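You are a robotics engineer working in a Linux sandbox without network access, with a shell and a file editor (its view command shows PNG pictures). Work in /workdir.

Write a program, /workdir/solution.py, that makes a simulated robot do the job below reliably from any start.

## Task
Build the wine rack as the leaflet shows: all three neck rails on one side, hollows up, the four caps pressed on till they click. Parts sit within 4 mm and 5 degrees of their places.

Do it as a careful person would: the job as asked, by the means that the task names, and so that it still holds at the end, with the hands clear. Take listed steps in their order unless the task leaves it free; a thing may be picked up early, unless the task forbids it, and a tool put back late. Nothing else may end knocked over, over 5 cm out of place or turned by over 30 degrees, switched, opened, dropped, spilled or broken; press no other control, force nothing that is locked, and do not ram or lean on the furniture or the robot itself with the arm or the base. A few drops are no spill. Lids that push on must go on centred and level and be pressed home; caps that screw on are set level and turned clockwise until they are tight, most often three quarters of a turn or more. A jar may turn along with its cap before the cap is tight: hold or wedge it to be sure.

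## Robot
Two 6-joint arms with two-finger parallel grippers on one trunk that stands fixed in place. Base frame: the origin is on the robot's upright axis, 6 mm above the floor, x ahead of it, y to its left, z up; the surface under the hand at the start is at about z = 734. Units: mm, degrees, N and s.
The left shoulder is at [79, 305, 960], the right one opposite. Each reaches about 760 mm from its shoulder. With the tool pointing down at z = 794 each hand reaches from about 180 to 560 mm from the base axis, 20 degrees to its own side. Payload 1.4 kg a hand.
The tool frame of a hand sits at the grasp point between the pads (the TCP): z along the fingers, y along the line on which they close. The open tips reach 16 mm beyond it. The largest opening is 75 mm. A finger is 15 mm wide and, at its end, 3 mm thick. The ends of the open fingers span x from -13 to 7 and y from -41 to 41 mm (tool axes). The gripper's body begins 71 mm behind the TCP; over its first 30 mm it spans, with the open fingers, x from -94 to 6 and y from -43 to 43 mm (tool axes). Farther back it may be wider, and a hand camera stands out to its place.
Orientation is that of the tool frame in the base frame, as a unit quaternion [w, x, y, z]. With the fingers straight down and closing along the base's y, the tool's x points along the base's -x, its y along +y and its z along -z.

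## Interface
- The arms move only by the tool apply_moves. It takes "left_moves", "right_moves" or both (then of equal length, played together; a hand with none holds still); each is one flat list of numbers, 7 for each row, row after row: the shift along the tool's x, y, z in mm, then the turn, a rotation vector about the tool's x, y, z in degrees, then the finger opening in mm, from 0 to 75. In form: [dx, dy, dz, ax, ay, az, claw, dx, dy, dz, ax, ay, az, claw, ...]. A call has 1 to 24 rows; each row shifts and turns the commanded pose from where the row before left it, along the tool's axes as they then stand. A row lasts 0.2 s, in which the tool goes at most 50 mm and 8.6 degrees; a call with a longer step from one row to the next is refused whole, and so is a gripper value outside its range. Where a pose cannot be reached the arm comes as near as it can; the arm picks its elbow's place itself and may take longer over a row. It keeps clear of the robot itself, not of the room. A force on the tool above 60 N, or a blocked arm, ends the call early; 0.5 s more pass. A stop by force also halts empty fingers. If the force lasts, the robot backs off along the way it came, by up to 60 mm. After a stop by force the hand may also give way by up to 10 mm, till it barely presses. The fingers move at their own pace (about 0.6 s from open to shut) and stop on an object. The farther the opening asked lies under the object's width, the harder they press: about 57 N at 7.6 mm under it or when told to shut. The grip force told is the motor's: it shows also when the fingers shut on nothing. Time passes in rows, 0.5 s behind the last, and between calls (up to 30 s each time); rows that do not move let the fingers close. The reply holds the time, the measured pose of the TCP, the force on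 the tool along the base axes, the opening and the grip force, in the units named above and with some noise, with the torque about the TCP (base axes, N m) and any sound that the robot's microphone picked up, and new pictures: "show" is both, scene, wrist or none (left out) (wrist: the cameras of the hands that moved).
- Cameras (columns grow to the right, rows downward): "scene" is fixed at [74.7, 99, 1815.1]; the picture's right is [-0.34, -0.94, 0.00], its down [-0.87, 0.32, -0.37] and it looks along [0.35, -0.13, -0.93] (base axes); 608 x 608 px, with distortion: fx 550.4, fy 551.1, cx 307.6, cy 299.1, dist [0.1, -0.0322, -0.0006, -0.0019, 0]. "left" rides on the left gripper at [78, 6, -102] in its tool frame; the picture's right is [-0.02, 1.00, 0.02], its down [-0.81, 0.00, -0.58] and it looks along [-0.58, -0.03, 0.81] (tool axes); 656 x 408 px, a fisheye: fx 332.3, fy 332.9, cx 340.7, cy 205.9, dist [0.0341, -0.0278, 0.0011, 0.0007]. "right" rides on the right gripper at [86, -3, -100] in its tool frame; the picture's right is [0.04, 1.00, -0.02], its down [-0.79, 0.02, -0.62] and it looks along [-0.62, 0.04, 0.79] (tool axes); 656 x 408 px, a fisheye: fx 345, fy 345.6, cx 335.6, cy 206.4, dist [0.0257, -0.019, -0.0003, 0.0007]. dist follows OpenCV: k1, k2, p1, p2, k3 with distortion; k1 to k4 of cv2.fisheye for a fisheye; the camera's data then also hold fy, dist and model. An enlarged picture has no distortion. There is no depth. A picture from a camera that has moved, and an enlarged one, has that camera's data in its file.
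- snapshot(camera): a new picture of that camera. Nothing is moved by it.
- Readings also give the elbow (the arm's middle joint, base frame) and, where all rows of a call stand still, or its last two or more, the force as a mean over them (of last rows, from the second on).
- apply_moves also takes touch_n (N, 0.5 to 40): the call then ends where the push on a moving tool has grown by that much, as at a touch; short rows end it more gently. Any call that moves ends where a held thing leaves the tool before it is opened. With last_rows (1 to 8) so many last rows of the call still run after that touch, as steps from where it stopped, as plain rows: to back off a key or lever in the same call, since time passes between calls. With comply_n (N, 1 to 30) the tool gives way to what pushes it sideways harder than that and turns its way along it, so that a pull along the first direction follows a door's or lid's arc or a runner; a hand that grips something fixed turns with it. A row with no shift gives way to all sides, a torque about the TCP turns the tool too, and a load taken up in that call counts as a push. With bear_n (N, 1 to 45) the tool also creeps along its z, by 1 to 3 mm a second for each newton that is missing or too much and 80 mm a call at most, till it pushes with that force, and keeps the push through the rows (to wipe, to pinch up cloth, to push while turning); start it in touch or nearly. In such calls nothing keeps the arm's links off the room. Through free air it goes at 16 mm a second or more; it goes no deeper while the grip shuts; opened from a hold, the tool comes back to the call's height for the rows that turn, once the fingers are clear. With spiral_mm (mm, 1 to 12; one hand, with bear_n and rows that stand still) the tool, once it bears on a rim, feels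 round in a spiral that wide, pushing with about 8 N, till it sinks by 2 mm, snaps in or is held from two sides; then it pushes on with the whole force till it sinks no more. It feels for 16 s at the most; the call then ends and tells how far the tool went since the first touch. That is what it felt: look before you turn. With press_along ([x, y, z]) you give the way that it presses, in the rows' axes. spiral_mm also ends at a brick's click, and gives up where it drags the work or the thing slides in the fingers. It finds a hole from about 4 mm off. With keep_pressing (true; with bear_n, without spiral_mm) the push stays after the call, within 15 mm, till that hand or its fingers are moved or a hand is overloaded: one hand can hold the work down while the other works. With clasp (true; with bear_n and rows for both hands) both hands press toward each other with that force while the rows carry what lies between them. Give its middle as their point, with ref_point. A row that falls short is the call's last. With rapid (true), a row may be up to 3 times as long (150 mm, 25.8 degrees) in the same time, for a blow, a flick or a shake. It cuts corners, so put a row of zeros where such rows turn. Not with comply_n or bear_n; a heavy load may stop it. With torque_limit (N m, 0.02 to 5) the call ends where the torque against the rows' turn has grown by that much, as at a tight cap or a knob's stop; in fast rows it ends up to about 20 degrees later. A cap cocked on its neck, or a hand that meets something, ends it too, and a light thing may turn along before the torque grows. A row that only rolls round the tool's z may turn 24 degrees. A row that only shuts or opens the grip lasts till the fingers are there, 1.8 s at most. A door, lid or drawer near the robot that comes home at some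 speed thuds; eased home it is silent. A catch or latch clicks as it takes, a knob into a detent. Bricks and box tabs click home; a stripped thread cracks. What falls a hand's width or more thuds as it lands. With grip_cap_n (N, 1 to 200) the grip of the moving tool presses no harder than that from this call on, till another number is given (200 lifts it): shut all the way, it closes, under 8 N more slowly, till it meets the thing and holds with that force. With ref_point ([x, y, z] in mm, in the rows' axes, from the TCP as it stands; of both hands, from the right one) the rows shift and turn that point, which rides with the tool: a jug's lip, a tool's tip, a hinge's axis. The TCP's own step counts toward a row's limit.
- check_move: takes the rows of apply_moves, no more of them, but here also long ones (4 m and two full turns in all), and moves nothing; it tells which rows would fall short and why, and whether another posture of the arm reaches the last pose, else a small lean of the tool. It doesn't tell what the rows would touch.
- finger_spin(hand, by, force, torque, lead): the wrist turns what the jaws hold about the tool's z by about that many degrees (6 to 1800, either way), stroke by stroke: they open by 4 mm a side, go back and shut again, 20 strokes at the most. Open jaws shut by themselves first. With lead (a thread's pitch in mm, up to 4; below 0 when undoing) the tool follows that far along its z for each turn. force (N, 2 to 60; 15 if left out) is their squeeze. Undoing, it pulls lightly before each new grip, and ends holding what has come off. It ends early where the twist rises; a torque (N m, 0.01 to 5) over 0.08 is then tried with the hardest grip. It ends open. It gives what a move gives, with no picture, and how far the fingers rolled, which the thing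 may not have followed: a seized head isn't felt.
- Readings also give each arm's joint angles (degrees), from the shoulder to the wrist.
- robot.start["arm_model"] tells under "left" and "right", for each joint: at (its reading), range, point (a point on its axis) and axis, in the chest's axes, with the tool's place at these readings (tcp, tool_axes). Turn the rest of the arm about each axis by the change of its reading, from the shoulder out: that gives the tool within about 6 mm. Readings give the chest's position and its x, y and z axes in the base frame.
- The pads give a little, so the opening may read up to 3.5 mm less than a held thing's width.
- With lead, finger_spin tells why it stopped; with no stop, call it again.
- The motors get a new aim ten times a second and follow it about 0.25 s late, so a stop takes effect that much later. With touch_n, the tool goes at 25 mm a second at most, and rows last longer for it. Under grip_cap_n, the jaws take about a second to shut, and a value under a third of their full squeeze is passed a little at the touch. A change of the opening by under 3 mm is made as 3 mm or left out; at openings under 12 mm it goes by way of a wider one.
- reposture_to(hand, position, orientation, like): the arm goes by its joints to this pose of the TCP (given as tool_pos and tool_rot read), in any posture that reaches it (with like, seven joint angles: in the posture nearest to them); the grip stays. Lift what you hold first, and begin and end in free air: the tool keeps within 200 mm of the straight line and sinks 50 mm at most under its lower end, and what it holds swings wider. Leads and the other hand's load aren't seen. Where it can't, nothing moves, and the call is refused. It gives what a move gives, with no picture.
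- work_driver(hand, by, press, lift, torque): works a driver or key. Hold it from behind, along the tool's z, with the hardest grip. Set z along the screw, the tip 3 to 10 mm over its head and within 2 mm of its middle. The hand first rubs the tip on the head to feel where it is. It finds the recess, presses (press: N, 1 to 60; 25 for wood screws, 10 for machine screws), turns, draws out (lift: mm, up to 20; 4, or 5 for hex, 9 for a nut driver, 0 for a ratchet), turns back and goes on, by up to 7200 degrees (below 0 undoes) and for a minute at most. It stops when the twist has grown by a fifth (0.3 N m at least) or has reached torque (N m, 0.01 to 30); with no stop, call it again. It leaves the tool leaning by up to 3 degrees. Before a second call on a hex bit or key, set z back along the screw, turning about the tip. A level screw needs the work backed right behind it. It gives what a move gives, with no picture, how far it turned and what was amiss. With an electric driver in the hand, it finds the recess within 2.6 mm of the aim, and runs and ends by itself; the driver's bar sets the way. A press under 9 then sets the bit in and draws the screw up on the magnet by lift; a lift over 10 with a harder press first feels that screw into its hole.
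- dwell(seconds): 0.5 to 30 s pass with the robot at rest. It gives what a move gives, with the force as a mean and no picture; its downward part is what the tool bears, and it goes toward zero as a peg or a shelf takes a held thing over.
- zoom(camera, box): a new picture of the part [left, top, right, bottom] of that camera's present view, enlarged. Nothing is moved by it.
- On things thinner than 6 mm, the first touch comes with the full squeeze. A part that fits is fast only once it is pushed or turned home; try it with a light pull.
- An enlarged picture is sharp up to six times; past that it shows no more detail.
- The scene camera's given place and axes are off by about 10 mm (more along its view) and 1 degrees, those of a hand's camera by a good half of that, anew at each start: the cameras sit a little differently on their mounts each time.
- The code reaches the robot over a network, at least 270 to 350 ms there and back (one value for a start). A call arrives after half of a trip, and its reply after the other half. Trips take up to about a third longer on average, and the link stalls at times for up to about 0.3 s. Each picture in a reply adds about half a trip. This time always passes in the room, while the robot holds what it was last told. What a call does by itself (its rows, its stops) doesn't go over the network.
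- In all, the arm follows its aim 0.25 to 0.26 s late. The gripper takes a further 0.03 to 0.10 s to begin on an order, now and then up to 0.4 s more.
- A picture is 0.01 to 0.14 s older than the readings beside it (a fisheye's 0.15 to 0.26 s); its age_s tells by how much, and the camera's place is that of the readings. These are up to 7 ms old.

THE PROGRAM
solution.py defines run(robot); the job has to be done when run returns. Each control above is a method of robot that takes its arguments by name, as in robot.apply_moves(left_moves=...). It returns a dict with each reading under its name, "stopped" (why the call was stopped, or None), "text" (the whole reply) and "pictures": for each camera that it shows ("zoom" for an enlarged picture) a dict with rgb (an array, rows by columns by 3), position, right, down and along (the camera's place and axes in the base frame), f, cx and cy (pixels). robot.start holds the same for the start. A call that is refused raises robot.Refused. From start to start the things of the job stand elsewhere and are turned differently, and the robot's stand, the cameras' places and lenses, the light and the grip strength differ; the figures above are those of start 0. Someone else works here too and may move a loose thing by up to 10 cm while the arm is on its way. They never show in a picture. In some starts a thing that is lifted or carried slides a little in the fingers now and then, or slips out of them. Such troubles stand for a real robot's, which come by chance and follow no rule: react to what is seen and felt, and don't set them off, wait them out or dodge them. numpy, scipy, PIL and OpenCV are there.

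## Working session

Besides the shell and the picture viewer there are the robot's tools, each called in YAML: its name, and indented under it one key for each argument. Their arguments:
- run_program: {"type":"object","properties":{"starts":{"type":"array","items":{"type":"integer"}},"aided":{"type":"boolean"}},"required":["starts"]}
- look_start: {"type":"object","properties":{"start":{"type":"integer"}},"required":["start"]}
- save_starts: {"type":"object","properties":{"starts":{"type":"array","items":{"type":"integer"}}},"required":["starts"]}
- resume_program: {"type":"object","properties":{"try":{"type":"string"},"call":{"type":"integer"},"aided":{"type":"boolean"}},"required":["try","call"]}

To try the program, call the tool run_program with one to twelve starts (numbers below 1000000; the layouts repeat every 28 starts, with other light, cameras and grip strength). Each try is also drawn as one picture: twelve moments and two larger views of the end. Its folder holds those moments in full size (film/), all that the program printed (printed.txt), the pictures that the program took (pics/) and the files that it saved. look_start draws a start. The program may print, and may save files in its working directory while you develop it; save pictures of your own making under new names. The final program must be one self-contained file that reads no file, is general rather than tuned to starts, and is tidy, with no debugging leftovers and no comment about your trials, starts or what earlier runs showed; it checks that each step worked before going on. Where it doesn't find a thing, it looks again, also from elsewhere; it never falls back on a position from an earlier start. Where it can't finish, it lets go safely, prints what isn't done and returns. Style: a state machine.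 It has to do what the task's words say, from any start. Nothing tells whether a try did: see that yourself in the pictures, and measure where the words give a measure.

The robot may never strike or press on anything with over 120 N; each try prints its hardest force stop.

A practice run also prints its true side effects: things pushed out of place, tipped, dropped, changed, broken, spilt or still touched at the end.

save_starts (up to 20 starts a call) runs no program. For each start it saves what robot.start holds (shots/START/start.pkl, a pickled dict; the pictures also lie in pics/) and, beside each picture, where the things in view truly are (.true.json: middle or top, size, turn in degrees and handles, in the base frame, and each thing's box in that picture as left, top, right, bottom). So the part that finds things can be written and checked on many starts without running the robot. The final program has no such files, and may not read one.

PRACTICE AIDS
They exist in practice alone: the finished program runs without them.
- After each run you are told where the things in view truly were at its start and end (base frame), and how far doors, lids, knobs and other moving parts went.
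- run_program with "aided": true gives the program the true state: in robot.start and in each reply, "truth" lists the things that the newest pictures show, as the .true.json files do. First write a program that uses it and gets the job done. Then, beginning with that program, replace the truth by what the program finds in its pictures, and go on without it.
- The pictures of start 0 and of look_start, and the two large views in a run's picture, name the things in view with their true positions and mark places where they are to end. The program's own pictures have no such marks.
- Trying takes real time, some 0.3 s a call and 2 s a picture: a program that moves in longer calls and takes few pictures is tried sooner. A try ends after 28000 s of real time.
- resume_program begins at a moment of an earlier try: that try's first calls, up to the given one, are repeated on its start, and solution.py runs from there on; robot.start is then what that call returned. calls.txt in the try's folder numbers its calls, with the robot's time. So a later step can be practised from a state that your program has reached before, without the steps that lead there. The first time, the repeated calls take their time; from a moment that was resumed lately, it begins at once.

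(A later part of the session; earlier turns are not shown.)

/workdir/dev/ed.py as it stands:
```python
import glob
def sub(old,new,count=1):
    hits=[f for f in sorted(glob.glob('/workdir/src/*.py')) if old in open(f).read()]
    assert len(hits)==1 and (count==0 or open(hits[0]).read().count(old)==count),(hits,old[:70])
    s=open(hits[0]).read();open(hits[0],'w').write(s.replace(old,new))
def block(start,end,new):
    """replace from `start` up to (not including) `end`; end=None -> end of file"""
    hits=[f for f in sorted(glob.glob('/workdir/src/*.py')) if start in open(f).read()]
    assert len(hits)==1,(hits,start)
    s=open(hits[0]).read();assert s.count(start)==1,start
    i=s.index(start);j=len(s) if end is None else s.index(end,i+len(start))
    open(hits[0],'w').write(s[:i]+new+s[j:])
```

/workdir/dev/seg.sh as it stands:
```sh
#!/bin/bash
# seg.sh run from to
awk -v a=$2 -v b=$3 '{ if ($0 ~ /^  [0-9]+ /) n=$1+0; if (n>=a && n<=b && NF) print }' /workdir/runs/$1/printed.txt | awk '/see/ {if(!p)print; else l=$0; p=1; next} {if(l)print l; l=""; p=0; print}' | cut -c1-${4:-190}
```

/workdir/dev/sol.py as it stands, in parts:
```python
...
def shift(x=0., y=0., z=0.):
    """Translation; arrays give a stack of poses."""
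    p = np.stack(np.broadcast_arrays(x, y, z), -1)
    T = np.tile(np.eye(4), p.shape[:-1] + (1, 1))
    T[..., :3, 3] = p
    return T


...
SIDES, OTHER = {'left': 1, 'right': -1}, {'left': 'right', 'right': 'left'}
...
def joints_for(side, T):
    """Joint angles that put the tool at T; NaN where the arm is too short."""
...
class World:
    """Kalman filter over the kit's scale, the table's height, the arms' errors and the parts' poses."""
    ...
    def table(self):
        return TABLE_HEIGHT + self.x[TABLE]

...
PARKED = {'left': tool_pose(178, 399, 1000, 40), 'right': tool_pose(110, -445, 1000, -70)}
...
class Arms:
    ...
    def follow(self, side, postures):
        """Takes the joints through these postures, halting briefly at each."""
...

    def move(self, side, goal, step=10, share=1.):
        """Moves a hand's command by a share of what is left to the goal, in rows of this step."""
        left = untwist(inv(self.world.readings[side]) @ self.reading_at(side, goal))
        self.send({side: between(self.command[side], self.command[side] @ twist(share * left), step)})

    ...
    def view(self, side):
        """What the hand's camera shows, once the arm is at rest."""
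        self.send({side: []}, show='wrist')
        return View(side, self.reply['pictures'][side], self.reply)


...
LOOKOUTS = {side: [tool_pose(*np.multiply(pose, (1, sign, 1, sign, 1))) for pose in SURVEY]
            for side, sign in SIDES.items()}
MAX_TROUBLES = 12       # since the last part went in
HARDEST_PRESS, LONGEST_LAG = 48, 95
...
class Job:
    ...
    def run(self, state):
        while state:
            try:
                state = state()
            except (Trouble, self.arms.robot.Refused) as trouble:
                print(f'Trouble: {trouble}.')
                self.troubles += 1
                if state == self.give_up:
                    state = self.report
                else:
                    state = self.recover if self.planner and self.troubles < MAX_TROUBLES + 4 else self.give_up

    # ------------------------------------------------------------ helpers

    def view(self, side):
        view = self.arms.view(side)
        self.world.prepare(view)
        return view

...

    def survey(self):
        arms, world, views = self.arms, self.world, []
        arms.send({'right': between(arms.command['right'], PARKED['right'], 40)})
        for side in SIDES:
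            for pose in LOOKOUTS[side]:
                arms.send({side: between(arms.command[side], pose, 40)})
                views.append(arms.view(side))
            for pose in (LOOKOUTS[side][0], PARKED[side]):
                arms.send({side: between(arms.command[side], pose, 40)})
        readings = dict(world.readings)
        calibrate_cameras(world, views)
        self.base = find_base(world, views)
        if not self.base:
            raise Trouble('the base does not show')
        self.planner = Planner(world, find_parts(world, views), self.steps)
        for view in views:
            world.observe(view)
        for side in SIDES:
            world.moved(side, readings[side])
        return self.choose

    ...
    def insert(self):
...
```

```bash
cd /workdir && python - <<'E'
import sys; sys.path.insert(0,'dev')
from ed import *
block("    def survey(self):","        readings = dict(world.readings)",'''    def survey(self):
        """Pictures the table from above with each hand in turn; after a failure, from somewhat other places."""
        arms, views = self.arms, []
        world = self.world = arms.world = World(self.world.readings)
        arms.swing('right', PARKED['right'])
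        for side, sign in SIDES.items():
            for pose in LOOKOUTS[side]:
                arms.swing(side, shift(*self.troubles * np.array([8, -12 * sign, -12])) @ pose)
                views.append(arms.view(side))
            for pose in (LOOKOUTS[side][0], PARKED[side]):
                arms.swing(side, pose)
''')
sub('''    def move(self, side, goal, step=10, share=1.):''','''    def swing(self, side, reading):
        """Takes the joints straight to where the tool reads so, high over the table."""
        self.follow(side, joints_for(side, np.array([self.command[side], reading])))

    def move(self, side, goal, step=10, share=1.):''')
sub('''                else:
                    state = self.recover if self.planner and self.troubles < MAX_TROUBLES + 4 else self.give_up
''','''                elif self.planner:
                    state = self.recover if self.troubles < MAX_TROUBLES + 4 else self.give_up
                else:
                    state = self.survey if self.troubles < MAX_SURVEYS else self.give_up
''')
sub("MAX_TROUBLES = 12 ","MAX_SURVEYS = 3\nMAX_TROUBLES = 12 ")
E
dev/seg.sh 032_start203 37 50 160 | head -24; dev/seg.sh 032_start203 283 289 190; dev/seg.sh 032_start203 348 380 130 | grep -vE '^(Trouble|RECOVER|CARRY|INSERT)|l3 gap'
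```

```text
  37 r11 gap75.0 F[-1.3 2.3 -1.8] 
    see base(404,0.98)[-1.5 0.4 0.2 0.0 0.1 -0.1] low: s1.0130
    see base(202,0.66)[2.4 2.4 -0.2 0.1 0.0 0.4] low: s1.0127
CHOOSE #37 done 0 t243 
PLAN #37 done 0 t244 
CHOOSE #37 done 0 t288 
REACH #37 done 0 t310 right cap cost 2 tilt 10 lean 0 at [-2.7 -2.3 19.3] from [363.5 -41.4 740.3] to spot [347.7 -475.5 740.3]
  38 r4 gap42.0 F[-0.6 0.8 -0.3] grip[412.2 -134.9 -314.1 10.6 5.3 110.8] 
  39 r18 gap42.0 F[-4.6 1.5 -1.8] grip[263.4 -230.6 -240.4 7.6 4.2 63.1] 
  40 r17 gap42.0 F[-3.5 0.4 0.9] grip[70.0 -144.6 -138.1 2.8 1.4 18.5] 
  41 r17 gap42.0 F[-1.6 -1.4 0.6] grip[-0.2 -0.3 -50.6 -0.3 0.4 -0.3] 
  42 r2 gap42.0 F[-1.3 -1.2 0.3] grip[-0.2 -0.3 -50.6 -0.3 0.4 -0.3] 
    see base(551,0.96)[2.2 0.7 0.5 -0.1 0.0 0.1] cap(81,0.84)[0.1 2.4 0.4 -0.0 -0.1 0.1] low: s1.0126
GRASP #42 done 0 t339 
  43 r4 gap42.0 F[-0.2 -0.6 1.9] grip[0.3 0.3 -35.8 -0.1 -0.2 0.0] 
  44 r2 gap42.0 F[0.2 -0.1 1.3] grip[0.3 0.7 -35.8 -0.1 -0.2 -0.0] 
    see base(560,0.89)[0.6 0.7 -0.2 -0.0 0.1 0.1] cap(87,0.86)[-0.6 0.5 -0.2 -0.1 0.0 0.1] low: s1.0127
  45 r6 gap42.0 F[-0.4 -1.7 1.8] grip[-0.4 -0.4 -4.6 0.2 -0.3 -0.1] 
  46 r3 gap42.0 F[-2.6 -2.1 1.2] grip[-0.3 0.1 0.0 0.2 0.3 0.1] 
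  47 r4 gap0.0 F[-0.1 0.1 0.1] grip[-0.4 -0.4 0.3 0.2 0.3 0.2] 
TROUBLE the fingers missed the cap ['grasp']
Trouble: the fingers missed the cap.
RECOVER #47 done 0 t346 
  48 l3 gap75.0 F[-0.3 -1.4 -0.7] 
  283 r2 gap21.8 F[0.3 0.2 -3.1] goal[-98.2 95.3 -8.9 0.1 0.1 -25.2] 
    see base(575,0.94)[-0.7 -0.5 -0.0 -0.0 0.0 -0.2] bottle rail(355,0.62)[0.4 0.1 0.0 0.1 -0.1 -0.1] low: s1.0119
    see base(575,0.94)[-0.7 -0.6 -0.0 -0.0 0.0 -0.2] bottle rail(346,0.97)[1.0 0.1 1.5 0.2 -2.0 -0.3] low: s1.0120
CARRY #283 done 1 t1006 
  284 r24 gap21.8 F[-3.5 -3.9 -1.6] goal[-2.3 -0.4 68.7 -0.3 0.3 -0.4] 
  285 r2 gap21.8 F[-3.0 -3.3 -1.1] goal[-2.6 -0.2 68.6 -0.3 0.3 -0.4] 
    see base(685,0.86)[5.2 3.6 -0.4 0.1 0.0 -0.5] bottle rail(343,0.62)[1.1 0.1 -0.8 0.0 -0.8 -0.2] low: s1.0120
    see base(684,0.86)[5.4 3.6 -0.4 0.2 -0.0 -0.5] bottle rail(369,0.62)[1.3 0.3 -2.8 0.4 0.5 -0.2] low: s1.0120
INSERT #285 done 1 t1018 
  286 r3 gap21.8 F[-2.6 -3.6 -1.0] goal[0.5 0.9 65.5 0.1 -0.3 0.4] 
  287 r3 gap21.8 F[-2.2 -2.5 0.4] goal[1.5 -0.3 62.2 -0.1 -0.4 0.0] 
  288 r3 gap21.8 F[1.1 1.2 0.4] goal[1.8 -0.4 61.0 -0.1 -0.4 0.2] 
  289 r3 gap21.8 F[-0.5 0.4 -1.5] goal[0.6 -0.3 60.0 0.3 -0.0 -0.3] 
  348 r19 gap11.0 F[1.3 0.6 1.4] goal[37.2 -108.3 134.6 -9.5 -15.7 43.1] 
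  349 r19 gap11.0 F[-4.9 -2.2 -1.1] goal[0.8 -0.9 34.7 -0.3 -0.1 0.0] 
  350 r2 gap11.0 F[-3.0 -1.1 -0.7] goal[0.9 -0.9 34.7 -0.3 -0.1 0.0] 
    see base(709,0.89)[1.5 0.4 -0.0 0.1 -0.1 0.1] lower upright(201,0.80)[0.2 0.8 -0.1 0.6 -0.2 -0.0] low: s1.0119
  351 r3 gap11.0 F[-8.0 -3.3 -1.9] goal[1.9 0.1 31.2 -0.0 -0.2 -0.0] 
  352 r3 gap11.0 F[8.8 3.1 1.6] goal[-1.5 -0.7 25.3 -0.1 0.2 0.1] 
  353 r3 gap11.0 F[-7.4 -3.1 -2.1] goal[0.5 1.6 29.2 0.3 -0.1 0.1] 
  354 r3 gap11.0 F[-2.3 -0.9 -1.3] goal[0.0 0.2 27.5 0.1 0.1 0.1] 
  355 r2 gap11.0 F[-3.0 -1.6 -1.4] goal[0.0 0.2 27.5 0.1 0.1 0.1] 
    see base(727,0.87)[-0.2 -0.1 0.2 0.0 -0.0 0.1] lower upright(201,0.80)[0.1 0.2 0.1 0.2 -0.1 -0.0] low: s1.0119
  356 r3 gap11.0 F[7.5 2.8 1.4] goal[-0.8 -1.1 25.2 0.0 0.1 -0.1] 
  357 r3 gap11.0 F[-8.6 -3.6 -2.6] goal[-0.3 -0.1 27.7 -0.2 -0.2 0.1] 
  358 r3 gap11.0 F[5.2 2.2 0.8] goal[-1.3 -1.6 25.2 -0.0 0.2 0.0] 
  359 r3 gap11.0 F[-8.9 -3.3 -2.5] goal[0.6 0.1 27.2 0.2 -0.0 -0.1] 
  360 r3 gap11.0 F[5.2 2.2 0.6] goal[-0.8 -1.1 25.2 0.0 0.1 0.0] 
  361 r5 gap11.0 F[2.0 0.8 8.8] goal[-2.1 -1.4 21.7 0.0 0.1 0.0] 
TROUBLE the lower upright does not go on ['insert']
  363 r3 gap11.0 F[-6.5 -2.9 -1.8] goal[0.8 1.1 17.4 -0.1 -0.2 -0.0] 
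  364 r7 gap11.0 F[-5.2 -2.1 -1.6] goal[0.2 1.1 33.9 -0.1 -0.2 -0.0] 
  365 r2 gap11.0 F[-4.5 -2.1 -1.4] goal[0.1 1.1 33.9 -0.1 -0.2 -0.0] 
    see base(721,0.89)[0.1 0.4 -0.4 0.0 0.0 0.0] lower upright(201,0.86)[-0.1 -0.1 0.0 0.1 -0.0 -0.0] low: s1.0119
  366 r5 gap11.0 F[-3.9 -1.6 -1.3] goal[1.3 0.3 33.2 -0.0 -0.2 -0.0] 
  367 r2 gap11.0 F[-4.2 -1.3 -1.3] goal[1.3 0.3 33.2 -0.0 -0.2 -0.0] 
    see base(729,0.90)[-1.0 -0.2 -0.0 -0.0 0.0 -0.0] lower upright(201,0.80)[-0.0 0.0 0.1 0.0 -0.0 -0.0] low: s1.0119
  368 r3 gap11.0 F[5.8 2.5 1.0] goal[-1.1 -1.6 25.6 -0.5 0.2 -0.0] 
  369 r3 gap11.0 F[-3.2 -1.2 -1.7] goal[0.4 -0.1 28.3 0.1 0.1 -0.2] 
  370 r2 gap11.0 F[-1.5 -0.4 -1.3] goal[0.4 -0.1 28.3 0.1 0.1 -0.2] 
    see base(740,0.85)[-0.3 -0.4 0.3 0.0 -0.1 -0.3] lower upright(200,0.86)[0.0 0.0 0.0 0.1 -0.1 -0.0] low: s1.0119
  371 r3 gap11.0 F[7.2 3.2 0.9] goal[-2.1 -2.6 25.9 0.1 0.1 0.0] 
  372 r5 gap11.0 F[0.5 0.8 5.2] goal[-1.9 -2.8 22.1 0.5 -0.2 0.0] 
  373 r6 gap11.0 F[-1.7 -0.8 15.6] goal[-2.0 -3.0 20.1 0.6 -0.4 0.1] 
TROUBLE the lower upright does not go on ['insert']
  375 r4 gap11.0 F[1.2 1.4 5.9] goal[-1.2 -3.0 22.0 0.9 -0.5 -0.0] 
  376 r6 gap11.0 F[-7.2 -2.1 -2.0] goal[-1.9 -2.8 32.1 0.8 -0.4 -0.0] 
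  377 r2 gap11.0 F[-5.4 -2.0 -1.5] goal[-1.7 -2.9 32.1 0.8 -0.4 -0.0] 
    see base(723,0.87)[-0.6 0.1 -0.2 0.0 0.0 0.1] lower upright(201,0.86)[-0.1 -0.1 0.1 -0.0 0.0 -0.0] low: s1.0120
  378 r8 gap11.0 F[-7.2 -2.9 -2.1] goal[1.5 0.5 34.3 0.2 -0.2 -0.2] 
  379 r2 gap11.0 F[-5.5 -2.0 -1.7] goal[1.7 0.4 34.3 0.2 -0.2 -0.2] 
    see base(720,0.88)[-0.6 0.4 -0.2 0.0 0.0 -0.0] lower upright(201,0.86)[-0.1 -0.1 -0.0 -0.0 0.0 -0.0] low: s1.0119
  380 r3 gap11.0 F[-1.1 -0.8 -1.0] goal[-0.1 0.3 31.4 -0.2 0.2 -0.1] 
```

```bash
cd /workdir; wc -l src/*.py; ls runs | tail -5
```

```text
    19 src/00_head.py
   148 src/10_geometry.py
   176 src/20_shapes.py
   118 src/30_view.py
   347 src/40_world.py
   229 src/50_find.py
   451 src/60_plan.py
   112 src/70_arms.py
   406 src/80_job.py
  2006 total
032_start201
032_start202
032_start203
032_start204
032_start205
```

```bash
cd /workdir; cat src/80_job.py
```

```text
# ---------------------------------------------------------------- the job

# Poses from which the left hand overlooks the table: x, y, z, yaw, tilt.
SURVEY = [(260, 330, 985, 0, 0), (250, 360, 985, 60, 0), (350, 350, 980, 70, 0), (400, 340, 970, 0, 3),
          (420, 150, 980, -25, 12), (280, 130, 985, -20, 0), (340, 150, 980, -90, 0), (300, 340, 980, -80, 0)]
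LOOKOUTS = {side: [tool_pose(*np.multiply(pose, (1, sign, 1, sign, 1))) for pose in SURVEY]
            for side, sign in SIDES.items()}
MAX_SURVEYS = 3
MAX_TROUBLES = 12       # since the last part went in
HARDEST_PRESS, LONGEST_LAG = 48, 95
NUDGES = (.8, 3.5, -2)  # of the aim at a peg after so many misses: toward the camera, which tells depth least well


def flat(pose, z):
    """The pose laid level at this height."""
    return shift(*pose[:2, 3], z) @ turn('z', heading(pose))


class Job:
    """The state machine. Each state is a method that does its step, checks it and gives the next state."""

    def __init__(self, robot):
        self.world = World({side: read_pose(robot.start, side) for side in SIDES})
        self.arms = Arms(robot, self.world)
        self.steps = leaflet()
        self.seats = sum(self.steps, [])
        self.planner = self.base = self.errand = None
        self.last_seen, self.troubles = None, 0
        self.sorted = self.planned = self.rack_astray = False

    def run(self, state):
        while state:
            try:
                state = state()
            except (Trouble, self.arms.robot.Refused) as trouble:
                print(f'Trouble: {trouble}.')
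                self.troubles += 1
                if state == self.give_up:
                    state = self.report
                elif self.planner:
                    state = self.recover if self.troubles < MAX_TROUBLES + 4 else self.give_up
                else:
                    state = self.survey if self.troubles < MAX_SURVEYS else self.give_up

    # ------------------------------------------------------------ helpers

    def view(self, side):
        view = self.arms.view(side)
        self.world.prepare(view)
        return view

    def look(self, side, part):
        """Takes a picture and fits the world to it. Tells whether the part shows where it should."""
        view = self.view(side)
        rack_in_view = self.world.agreement(view)[self.base][0] > 150
        share, *rack = self.world.track(view, [part, self.base] if rack_in_view else [part])
        if rack_in_view:
            self.rack_astray = rack[0] < .5
        return share > (.45 if part.holder == side else .55)

    def overlook(self, target):
        """Takes an empty hand to where it sees this point. Tells which hand."""
        side, pose = self.planner.lookout(target)
        self.park(OTHER[side])
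        self.travel(side, pose)
        self.arms.set_fingers(75, side)
        return side

    def confirm(self, side, part):
        """Tells whether a part shows where it should, from here or else from another place."""
        top = carry(self.world.pose(part), (0, 0, SHAPES[part.kind].size[2] * self.world.scale + 2))
        return self.look(side, part) or self.look(self.overlook(top), part)

    def travel(self, side, goal, held=None):
        self.arms.follow(side, self.planner.way(side, goal, self.arms.gap(side), held))

    def park(self, side):
        if miss(self.world.readings[side], PARKED[side]) > 20:
            self.travel(side, self.world.hand_frame(side, PARKED[side])[0])

    def reach_for(self, side, part, grip, shut=False):
        """Brings the hand before a part. Tells whether that is still there."""
        if shut:
            self.park(side)     # it may still straddle a peg
        self.arms.set_fingers(0 if shut else opening_for(part.kind, self.world.scale), side)
        self.travel(side, backed_off(self.world.pose(part) @ grip, 50, part.kind in BY_PEG))
        return self.look(side, part)

    def straddle(self, side, part, grip):
        """Brings the fingers to either side of a part. Leaning ones close in early, to stay off the table."""
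        def before(distance):
            return backed_off(self.world.pose(part) @ grip, distance, part.kind in BY_PEG or distance < 10)

        arms, lean = self.arms, lean_of(grip)
        arms.steer(side, before(50), 4)
        arms.steer(side, before(36), 2)
        if (lean > 1 or part.kind == 'cap') and not self.look(side, part):
            raise Trouble(f'the {part.kind} does not show between the fingers')
        if lean > 1:
            arms.steer(side, before(30), 1.5)
            arms.steer(side, before(17), 2)
        arms.steer(side, before(5), 2)
        if lean > 1:
            _, width, _, top = np.multiply(HOLDS[part.kind], self.world.scale)
            arms.set_fingers(min(arms.opening[side], width + 4 + top * lean / 100), side)
        arms.steer(side, before(0))

    def goal(self):
        """The pose in which the errand leaves its part."""
        errand = self.errand
        return (self.planner.seat_pose(errand.seat) if errand.spot is None else errand.spot) @ errand.turn

    def over_goal(self, height):
        """The pose of the hand that holds the part so high over its goal."""
        return shift(z=height) @ self.goal() @ self.world.grip(self.errand.part)

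    def height(self):
        return self.world.pose(self.errand.part)[2, 3] - self.goal()[2, 3]

    def holding(self):
        return self.arms.gap(self.errand.side) > .7 * HOLDS[self.errand.part.kind][1]

    def lose(self, part):
        """Lets go of a part that is not where it should be, and forgets its place."""
        self.arms.set_fingers(opening_for(part.kind, self.world.scale), self.errand.side)
        self.last_seen, self.planned = self.world.pose(part)[:2, 3], False
        self.world.parts.remove(part)
        self.troubles += 1
        return self.choose

    # ------------------------------------------------------------ states

    def survey(self):
        """Pictures the table from above with each hand in turn; after a failure, from somewhat other places."""
        arms, views = self.arms, []
        world = self.world = arms.world = World(self.world.readings)
        arms.swing('right', PARKED['right'])
        for side, sign in SIDES.items():
            for pose in LOOKOUTS[side]:
                arms.swing(side, shift(*self.troubles * np.array([8, -12 * sign, -12])) @ pose)
                views.append(arms.view(side))
            for pose in (LOOKOUTS[side][0], PARKED[side]):
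                arms.swing(side, pose)
        readings = dict(world.readings)
        calibrate_cameras(world, views)
        self.base = find_base(world, views)
        if not self.base:
            raise Trouble('the base does not show')
        self.planner = Planner(world, find_parts(world, views), self.steps)
        for view in views:
            world.observe(view)
        for side in SIDES:
            world.moved(side, readings[side])
        return self.choose

    def plan(self):
        if not self.sorted:
            sort_uprights(self.world)
        if not any(seat.part for seat in self.seats):
            self.planner.plan_slide()
        self.sorted = self.planned = True
        return self.choose

    def choose(self):
        planner, self.errand = self.planner, None
        if not planner.open_seats() or self.troubles >= MAX_TROUBLES:
            return self.finish
        if self.rack_astray:
            return self.find_rack
        if lacking(self.world, KIT):
            return self.search
        if not self.planned:
            return self.plan
        if planner.slide and not planner.slide.blockers:
            return self.slide_base
        self.errand = planner.clear_away(planner.slide.blockers[0]) if planner.slide else planner.next_errand()
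        if not self.errand:
            raise Trouble('no part can be brought to its place')
        return self.reach

    def slide_base(self):
        arms, world, base, slide = self.arms, self.world, self.base, self.planner.slide
        self.park('right')
        for side in SIDES:
            if not self.reach_for(side, base, slide.grips[side]) or miss(world.pose(base), slide.sweep[0]) > 25:
                raise Trouble('the base is not where it was')
            self.straddle(side, base, slide.grips[side])
        arms.set_fingers(0, *SIDES)
        if min(map(arms.gap, SIDES)) < PEG_RADIUS:
            raise Trouble('the fingers missed a peg of the base')
        poses = np.array(between(world.pose(base), flat(slide.sweep[-1], world.table), 8))
        arms.send({side: arms.reading_at(side, poses @ slide.grips[side]) for side in SIDES})
        arms.relax(*SIDES)
        arms.set_fingers(opening_for('base', world.scale), *SIDES)
        world.lay(base, poses[-1], 6 * ON_TABLE)
        self.planner.slide = None
        for side in SIDES:
            arms.move(side, shift(z=50) @ world.hand(side))
            self.look(side, base)
        self.park('right')
        return self.choose

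    def reach(self):
        side, part = self.errand.side, self.errand.part
        planned = self.world.pose(part)
        self.park(OTHER[side])
        shows = self.reach_for(side, part, self.errand.grip, self.errand.raking)
        if not shows or norm((self.world.pose(part) - planned)[:3, 3]) > 12:
            return self.lose(part)
        return self.choose if self.rack_astray else self.rake if self.errand.raking else self.grasp

    def rake(self):
        side, part, hook = self.errand.side, self.errand.part, self.errand.grip
        self.straddle(side, part, hook)
        self.arms.move(side, self.goal() @ hook, 4)
        self.world.lay(part, self.goal(), 6 * ON_TABLE)
        return self.withdraw

    def grasp(self):
        arms, world, side, part, grip = self.arms, self.world, self.errand.side, self.errand.part, self.errand.grip
        self.straddle(side, part, grip)
        arms.set_fingers(0, side)
        if not self.holding():
            raise Trouble(f'the fingers missed the {part.kind}')
        down = world.hand(side)
        world.attach(part, side, inv(squared(part.kind, inv(world.pose(part)) @ down)))
        world.loosen(part, np.array([1, .3, 1, .5, 1, .5]) + lean_of(grip) / 10, down)
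        arms.move(side, shift(z=HOVER) @ down, 6)
        if not self.look(side, part):
            arms.move(side, down, 3)
            return self.lose(part)
        if part.kind in BY_PEG:
            arms.move(side, shift(z=40) @ down, 6)
        return self.carry

    def carry(self):
        errand, planner = self.errand, self.planner
        self.travel(errand.side, self.over_goal(planner.seat_lift(errand.seat) if errand.spot is None else HOVER), errand.part)
        shows = self.look(errand.side, errand.part)
        if errand.spot is not None:
            return self.set_down
        if not shows or self.rack_astray:
            raise Trouble(f'the {errand.part.kind} or the rack does not show where it should')
        return self.insert

    def set_down(self):
        for height in (6, 3, -1.5):
            self.arms.move(self.errand.side, self.over_goal(height), 3)
        return self.release

    def insert(self):
        arms, world, side, part, seat = self.arms, self.world, self.errand.side, self.errand.part, self.errand.seat
        top = seat.depth * world.scale
        arms.steer(side, self.over_goal(top + 7), 3)
        arms.steer(side, self.over_goal(top + 3), 1.5)
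        if not self.look(side, part) or self.rack_astray:
            raise Trouble(f'the {seat.kind} does not show over its place')
        nudge = shift(*NUDGES[self.errand.misses % len(NUDGES)] * unit(world.hand(side)[:2, 0]))
        arms.steer(side, nudge @ self.over_goal(top + 2))
        lag, arms.clicked = inv(world.readings[side]) @ arms.command[side], False
        for height in np.linspace(top - 7, -2, round(top / 12) + (seat.kind != 'cap')):
            goal = arms.reading_at(side, nudge @ self.over_goal(height)) @ lag
            arms.send({side: between(arms.command[side], goal, 3)})
            if self.height() > min(height + 8, top - 3) and (arms.force(side)[2] > 7 or seat.kind == 'cap'):
                self.errand.misses += 1
                raise Trouble(f'the {seat.kind} does not go on')
        return self.press if seat.kind == 'cap' else self.release

    def press(self):
        arms, side = self.arms, self.errand.side
        eased = shift(z=-np.clip(self.height(), 0, 3)) @ arms.command[side]
        for _ in range(16):
            if arms.clicked or arms.force(side)[2] > HARDEST_PRESS or arms.lag(side) > LONGEST_LAG or self.height() < -25:
                break
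            arms.bear_down(side, 4)
        arms.send({side: between(arms.command[side], eased, 5)})
        if not arms.clicked:
            raise Trouble('the cap did not click')
        return self.release

    def release(self):
        arms, world, side, part, seat = self.arms, self.world, self.errand.side, self.errand.part, self.errand.seat
        seated = self.errand.spot is None
        if seated and not arms.clicked:
            if not self.look(side, part) or miss(world.pose(part), self.goal()) > 11:
                raise Trouble(f'the {part.kind} is not in its place')
        arms.relax(side)
        arms.set_fingers(max(arms.gap(side) + 8, opening_for(part.kind, world.scale)), side)
        arms.clicked = False
        if seated:
            world.attach(part, self.base, seat.anchor @ self.errand.turn)
            world.loosen(part, (.3, .3, 1, .2, .2, .1))
            seat.part = part
        else:
            world.lay(part, flat(world.pose(part), world.table), 2 * ON_TABLE)
            if self.planner.slide and part in self.planner.slide.blockers:
                self.planner.slide.blockers.remove(part)
        return self.withdraw

    def withdraw(self):
        side, part, seated = self.errand.side, self.errand.part, self.errand.spot is None
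        distance = 30 if part.kind in RAILS else 22
        self.arms.move(side, backed_off(self.world.hand(side), distance, seated or part.kind in BY_PEG))
        if not self.confirm(side, part):
            self.errand.seat.part = None
            return self.lose(part)
        part.detours += not seated
        self.troubles = 0 if seated else self.troubles + (part.detours > 3)
        return self.choose

    def recover(self):
        """Stops all pushing. A part that is still held is tried again, and now and then put down to be taken anew."""
        arms, world, errand = self.arms, self.world, self.errand
        arms.relax(*SIDES)
        if not errand:
            for side in SIDES:
                if arms.opening[side] == 0:
                    arms.set_fingers(opening_for('base', world.scale), side)
                    self.rack_astray = True
            self.planned = False
            return self.choose
        side, part = errand.side, errand.part
        part.troubles += 1
        if arms.opening[side] > 0 and part.holder != side:
            return self.choose
        if part.holder != side or not self.holding():
            return self.lose(part)
        if arms.clicked:
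            return self.release
        if errand.spot is None and norm((world.pose(part) - self.goal())[:2, 3]) < 15:
            for _ in range(3):
                rise = self.planner.seat_lift(errand.seat) - self.height()
                if rise > 4:
                    arms.move(side, shift(z=rise) @ world.hand(side), 4)
        if not self.look(side, part) or self.rack_astray or part.troubles % 3 == 0 or self.troubles >= MAX_TROUBLES:
            self.errand = self.planner.detour(part, errand.seat) or errand
        return self.carry

    def find_rack(self):
        """Looks at the rack from new places till it has shown twice where it is thought to be."""
        world, base, sightings = self.world, self.base, 0
        for _ in range(6):
            before = world.pose(base)
            view = self.view(self.overlook(carry(before, (0, 0, BOARD + RAIL))))
            sightings = (sightings + 1) * (world.track(view, [base])[0] > .6)
            if sightings == 2:
                self.rack_astray = self.planned = False
                return self.choose
            if not sightings:
                empty = copy.copy(world)
                empty.parts = [part for part in world.parts[1:] if part.holder == 'table']
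                pose = guess_base(empty, view)[1]
                world.lay(base, pose @ turn('z', 180 * (pose[:3, 0] @ before[:3, 0] < 0)), 8 * ON_TABLE)
                if world.observe(view)[base][1] < .5:
                    world.lay(base, flat(before, world.table), 8 * ON_TABLE)
        raise Trouble('the rack is not to be seen')

    def search(self):
        """Looks for lacking parts wherever bare table hasn't shown yet, at first near where one was last seen."""
        world, room, views = self.world, self.planner.room, []
        points = np.dstack([MAP, np.full(MAP.shape[:2], world.table + 10)])
        likely = (room.rim > 0) & (room.tall > 0) & (MAP[..., 0] > 150) & (world.distance(points, world.resting()) > 10)
        for radius in np.geomspace(20, 300, 10):
            cover = cover_map(world, views, 4) if views else np.nan
            weight = likely * np.where(room.holder > 0, np.nan_to_num(cover, nan=.1), .02)
            if self.last_seen is not None:
                weight *= np.exp(-norm(MAP - self.last_seen) / radius)
            target = world.random.choice(points.reshape(-1, 3), p=weight.ravel() / weight.sum())
            try:
                views.append(self.view(self.overlook(target)))
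            except Trouble:
                self.arms.relax(*SIDES)
                continue
            world.observe(views[-1])
            if len(views) > 1:
                find_parts(world, views, room)
            if not lacking(world, KIT):
                return self.choose
        self.troubles += MAX_TROUBLES // 2
        raise Trouble('a part is not to be seen')

    def finish(self):
        for side in SIDES:
            self.park(side)
        return self.report

    def give_up(self):
        """Lowers whatever is still held till it rests on something, and lets go of it."""
        arms, world = self.arms, self.world
        arms.relax(*SIDES)
        for side in SIDES:
            if arms.opening[side] == 0:
                while arms.lag(side) < FREE_LAG and world.hand(side)[2, 3] > world.table + 18:
                    arms.move(side, shift(z=-6) @ world.hand(side))
                arms.set_fingers(arms.gap(side) + 16, side)
                arms.move(side, shift(z=60) @ world.hand(side))
        return self.report

    def report(self):
        empty = Counter(seat.kind for seat in self.seats if not seat.part)
        print('Not fitted: ' + ', '.join(f'{n} x {kind}' for kind, n in empty.items()) if empty else 'The rack is built.')


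def run(robot):
    job = Job(robot)
    job.run(job.survey)
```

```bash
cd /workdir; cat src/70_arms.py
```

```text
# ---------------------------------------------------------------- driving the arms

JOINT_GIVE = np.array([.2, .21, .27, 3.5, 3.5, 3.5])    # degrees for each N m
FREE_LAG, BLOCKED_LAG = 7, 13       # how far a hand trails its command: in free air at most, held up at least


class Trouble(Exception):
    """A step did not go as planned."""


def miss(a, b):
    """How far two poses are apart: mm, with a degree counting as two."""
    return norm(untwist(inv(a) @ b) * (1, 1, 1, 2, 2, 2))


class Arms:
    """Sends rows to the robot, and keeps track of what each hand was told and what it reads."""

    def __init__(self, robot, world):
        self.robot, self.world, self.reply = robot, world, robot.start
        self.command = dict(world.readings)
        self.opening = {side: 75. for side in SIDES}
        self.clicked = False

    def gap(self, side):
        return self.reply[side + '_finger_gap']

    def force(self, side):
        return np.array(self.reply.get(side + '_mean force', self.reply[side + '_force']))

    def lag(self, side):
        return miss(self.command[side], self.world.readings[side])

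    def check_free(self, side):
        if self.lag(side) > BLOCKED_LAG:
            raise Trouble(f'something holds up the {side} hand')

    def send(self, paths, rest=2, **options):
        """Leads the command of each given hand through its poses, one to a row."""
        rows = {}
        for side, poses in paths.items():
            poses = [self.command[side], *poses]
            steps = [untwist(inv(a) @ b) for a, b in zip(poses, poses[1:])] + [np.zeros(6)] * rest
            rows[side] = np.c_[steps, np.full(len(steps), self.opening[side])]
            self.command[side] = poses[-1]
        for chunk in np.array_split(np.arange(len(steps)), -(-len(steps) // 24)):
            self.reply = self.robot.apply_moves(
                **{side + '_moves': rows[side][chunk].ravel().tolist() for side in rows}, **options)
            for side in SIDES:
                self.world.moved(side, read_pose(self.reply, side))
            self.clicked |= 'snap' in self.reply['text']
            why = self.reply['stopped'] or ('out of reach' in self.reply['text'] and 'a pose was out of reach')
            if why:
                self.command.update({side: self.world.readings[side] for side in paths})
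                raise Trouble(why)

    def reading_at(self, side, poses):
        """What a tool reads when it truly is at these poses."""
        q = self.world.joints(side, poses)
        if not np.isfinite(q).all():
            raise Trouble('a pose is out of reach')
        return links_at(side, q)[6]

    def follow(self, side, postures):
        """Takes the joints through these postures, halting briefly at each."""
        rows = []
        for a, b in zip(postures, postures[1:]):
            n = int(max(np.abs(b - a) @ JOINT_TRAVEL / 32, np.abs(b - a).sum() / 8)) + 2
            rows += [*np.linspace(a, b, n + 1)[1:], b]
        poses = links_at(side, np.array(rows))[6]
        if self.lag(side) > FREE_LAG:       # a stop has left the command elsewhere
            self.command[side] = self.world.readings[side]
        self.send({side: [*between(self.command[side], poses[0], 40), *poses[1:]]})
        self.check_free(side)

    def swing(self, side, reading):
        """Takes the joints straight to where the tool reads so, high over the table."""
        self.follow(side, joints_for(side, np.array([self.command[side], reading])))

    def move(self, side, goal, step=10, share=1.):
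        """Moves a hand's command by a share of what is left to the goal, in rows of this step."""
        left = untwist(inv(self.world.readings[side]) @ self.reading_at(side, goal))
        self.send({side: between(self.command[side], self.command[side] @ twist(share * left), step)})

    def steer(self, side, goal, tolerance=1.2):
        """Moves through free air again and again, as the joints' friction leaves each move a little off."""
        for share in (1, 1, .7, .7, .7):
            if miss(self.world.hand(side), goal) > tolerance:
                self.move(side, goal, share=share)
                self.check_free(side)

    def bear_down(self, side, newtons):
        """Adds to a hand's push, straight down: each joint is aimed ahead by as much as it will give."""
        links = self.world.links(side, joints_for(side, self.world.readings[side]))
        levers = (inv(adjoint(shift(*links[6][:3, 3]))) @ joint_screws(links))[2] / RAD / 1000
        aim = links_at(side, joints_for(side, self.command[side]) - JOINT_GIVE * levers * newtons)[6]
        self.send({side: between(self.command[side], aim, 3)}, rest=3)

    def relax(self, *sides):
        """Tells the hands to stay where they are, so that they stop pushing."""
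        for side in sides:
            self.send({side: between(self.command[side], self.world.readings[side], 5)})

    def set_fingers(self, opening, *sides):
        if any(abs(self.opening[side] - opening) > 1 for side in sides):
            self.opening.update(dict.fromkeys(sides, float(opening)))
            self.send({side: [] for side in sides}, rest=4)

    def view(self, side):
        """What the hand's camera shows, once the arm is at rest."""
        self.send({side: []}, show='wrist')
        return View(side, self.reply['pictures'][side], self.reply)
```

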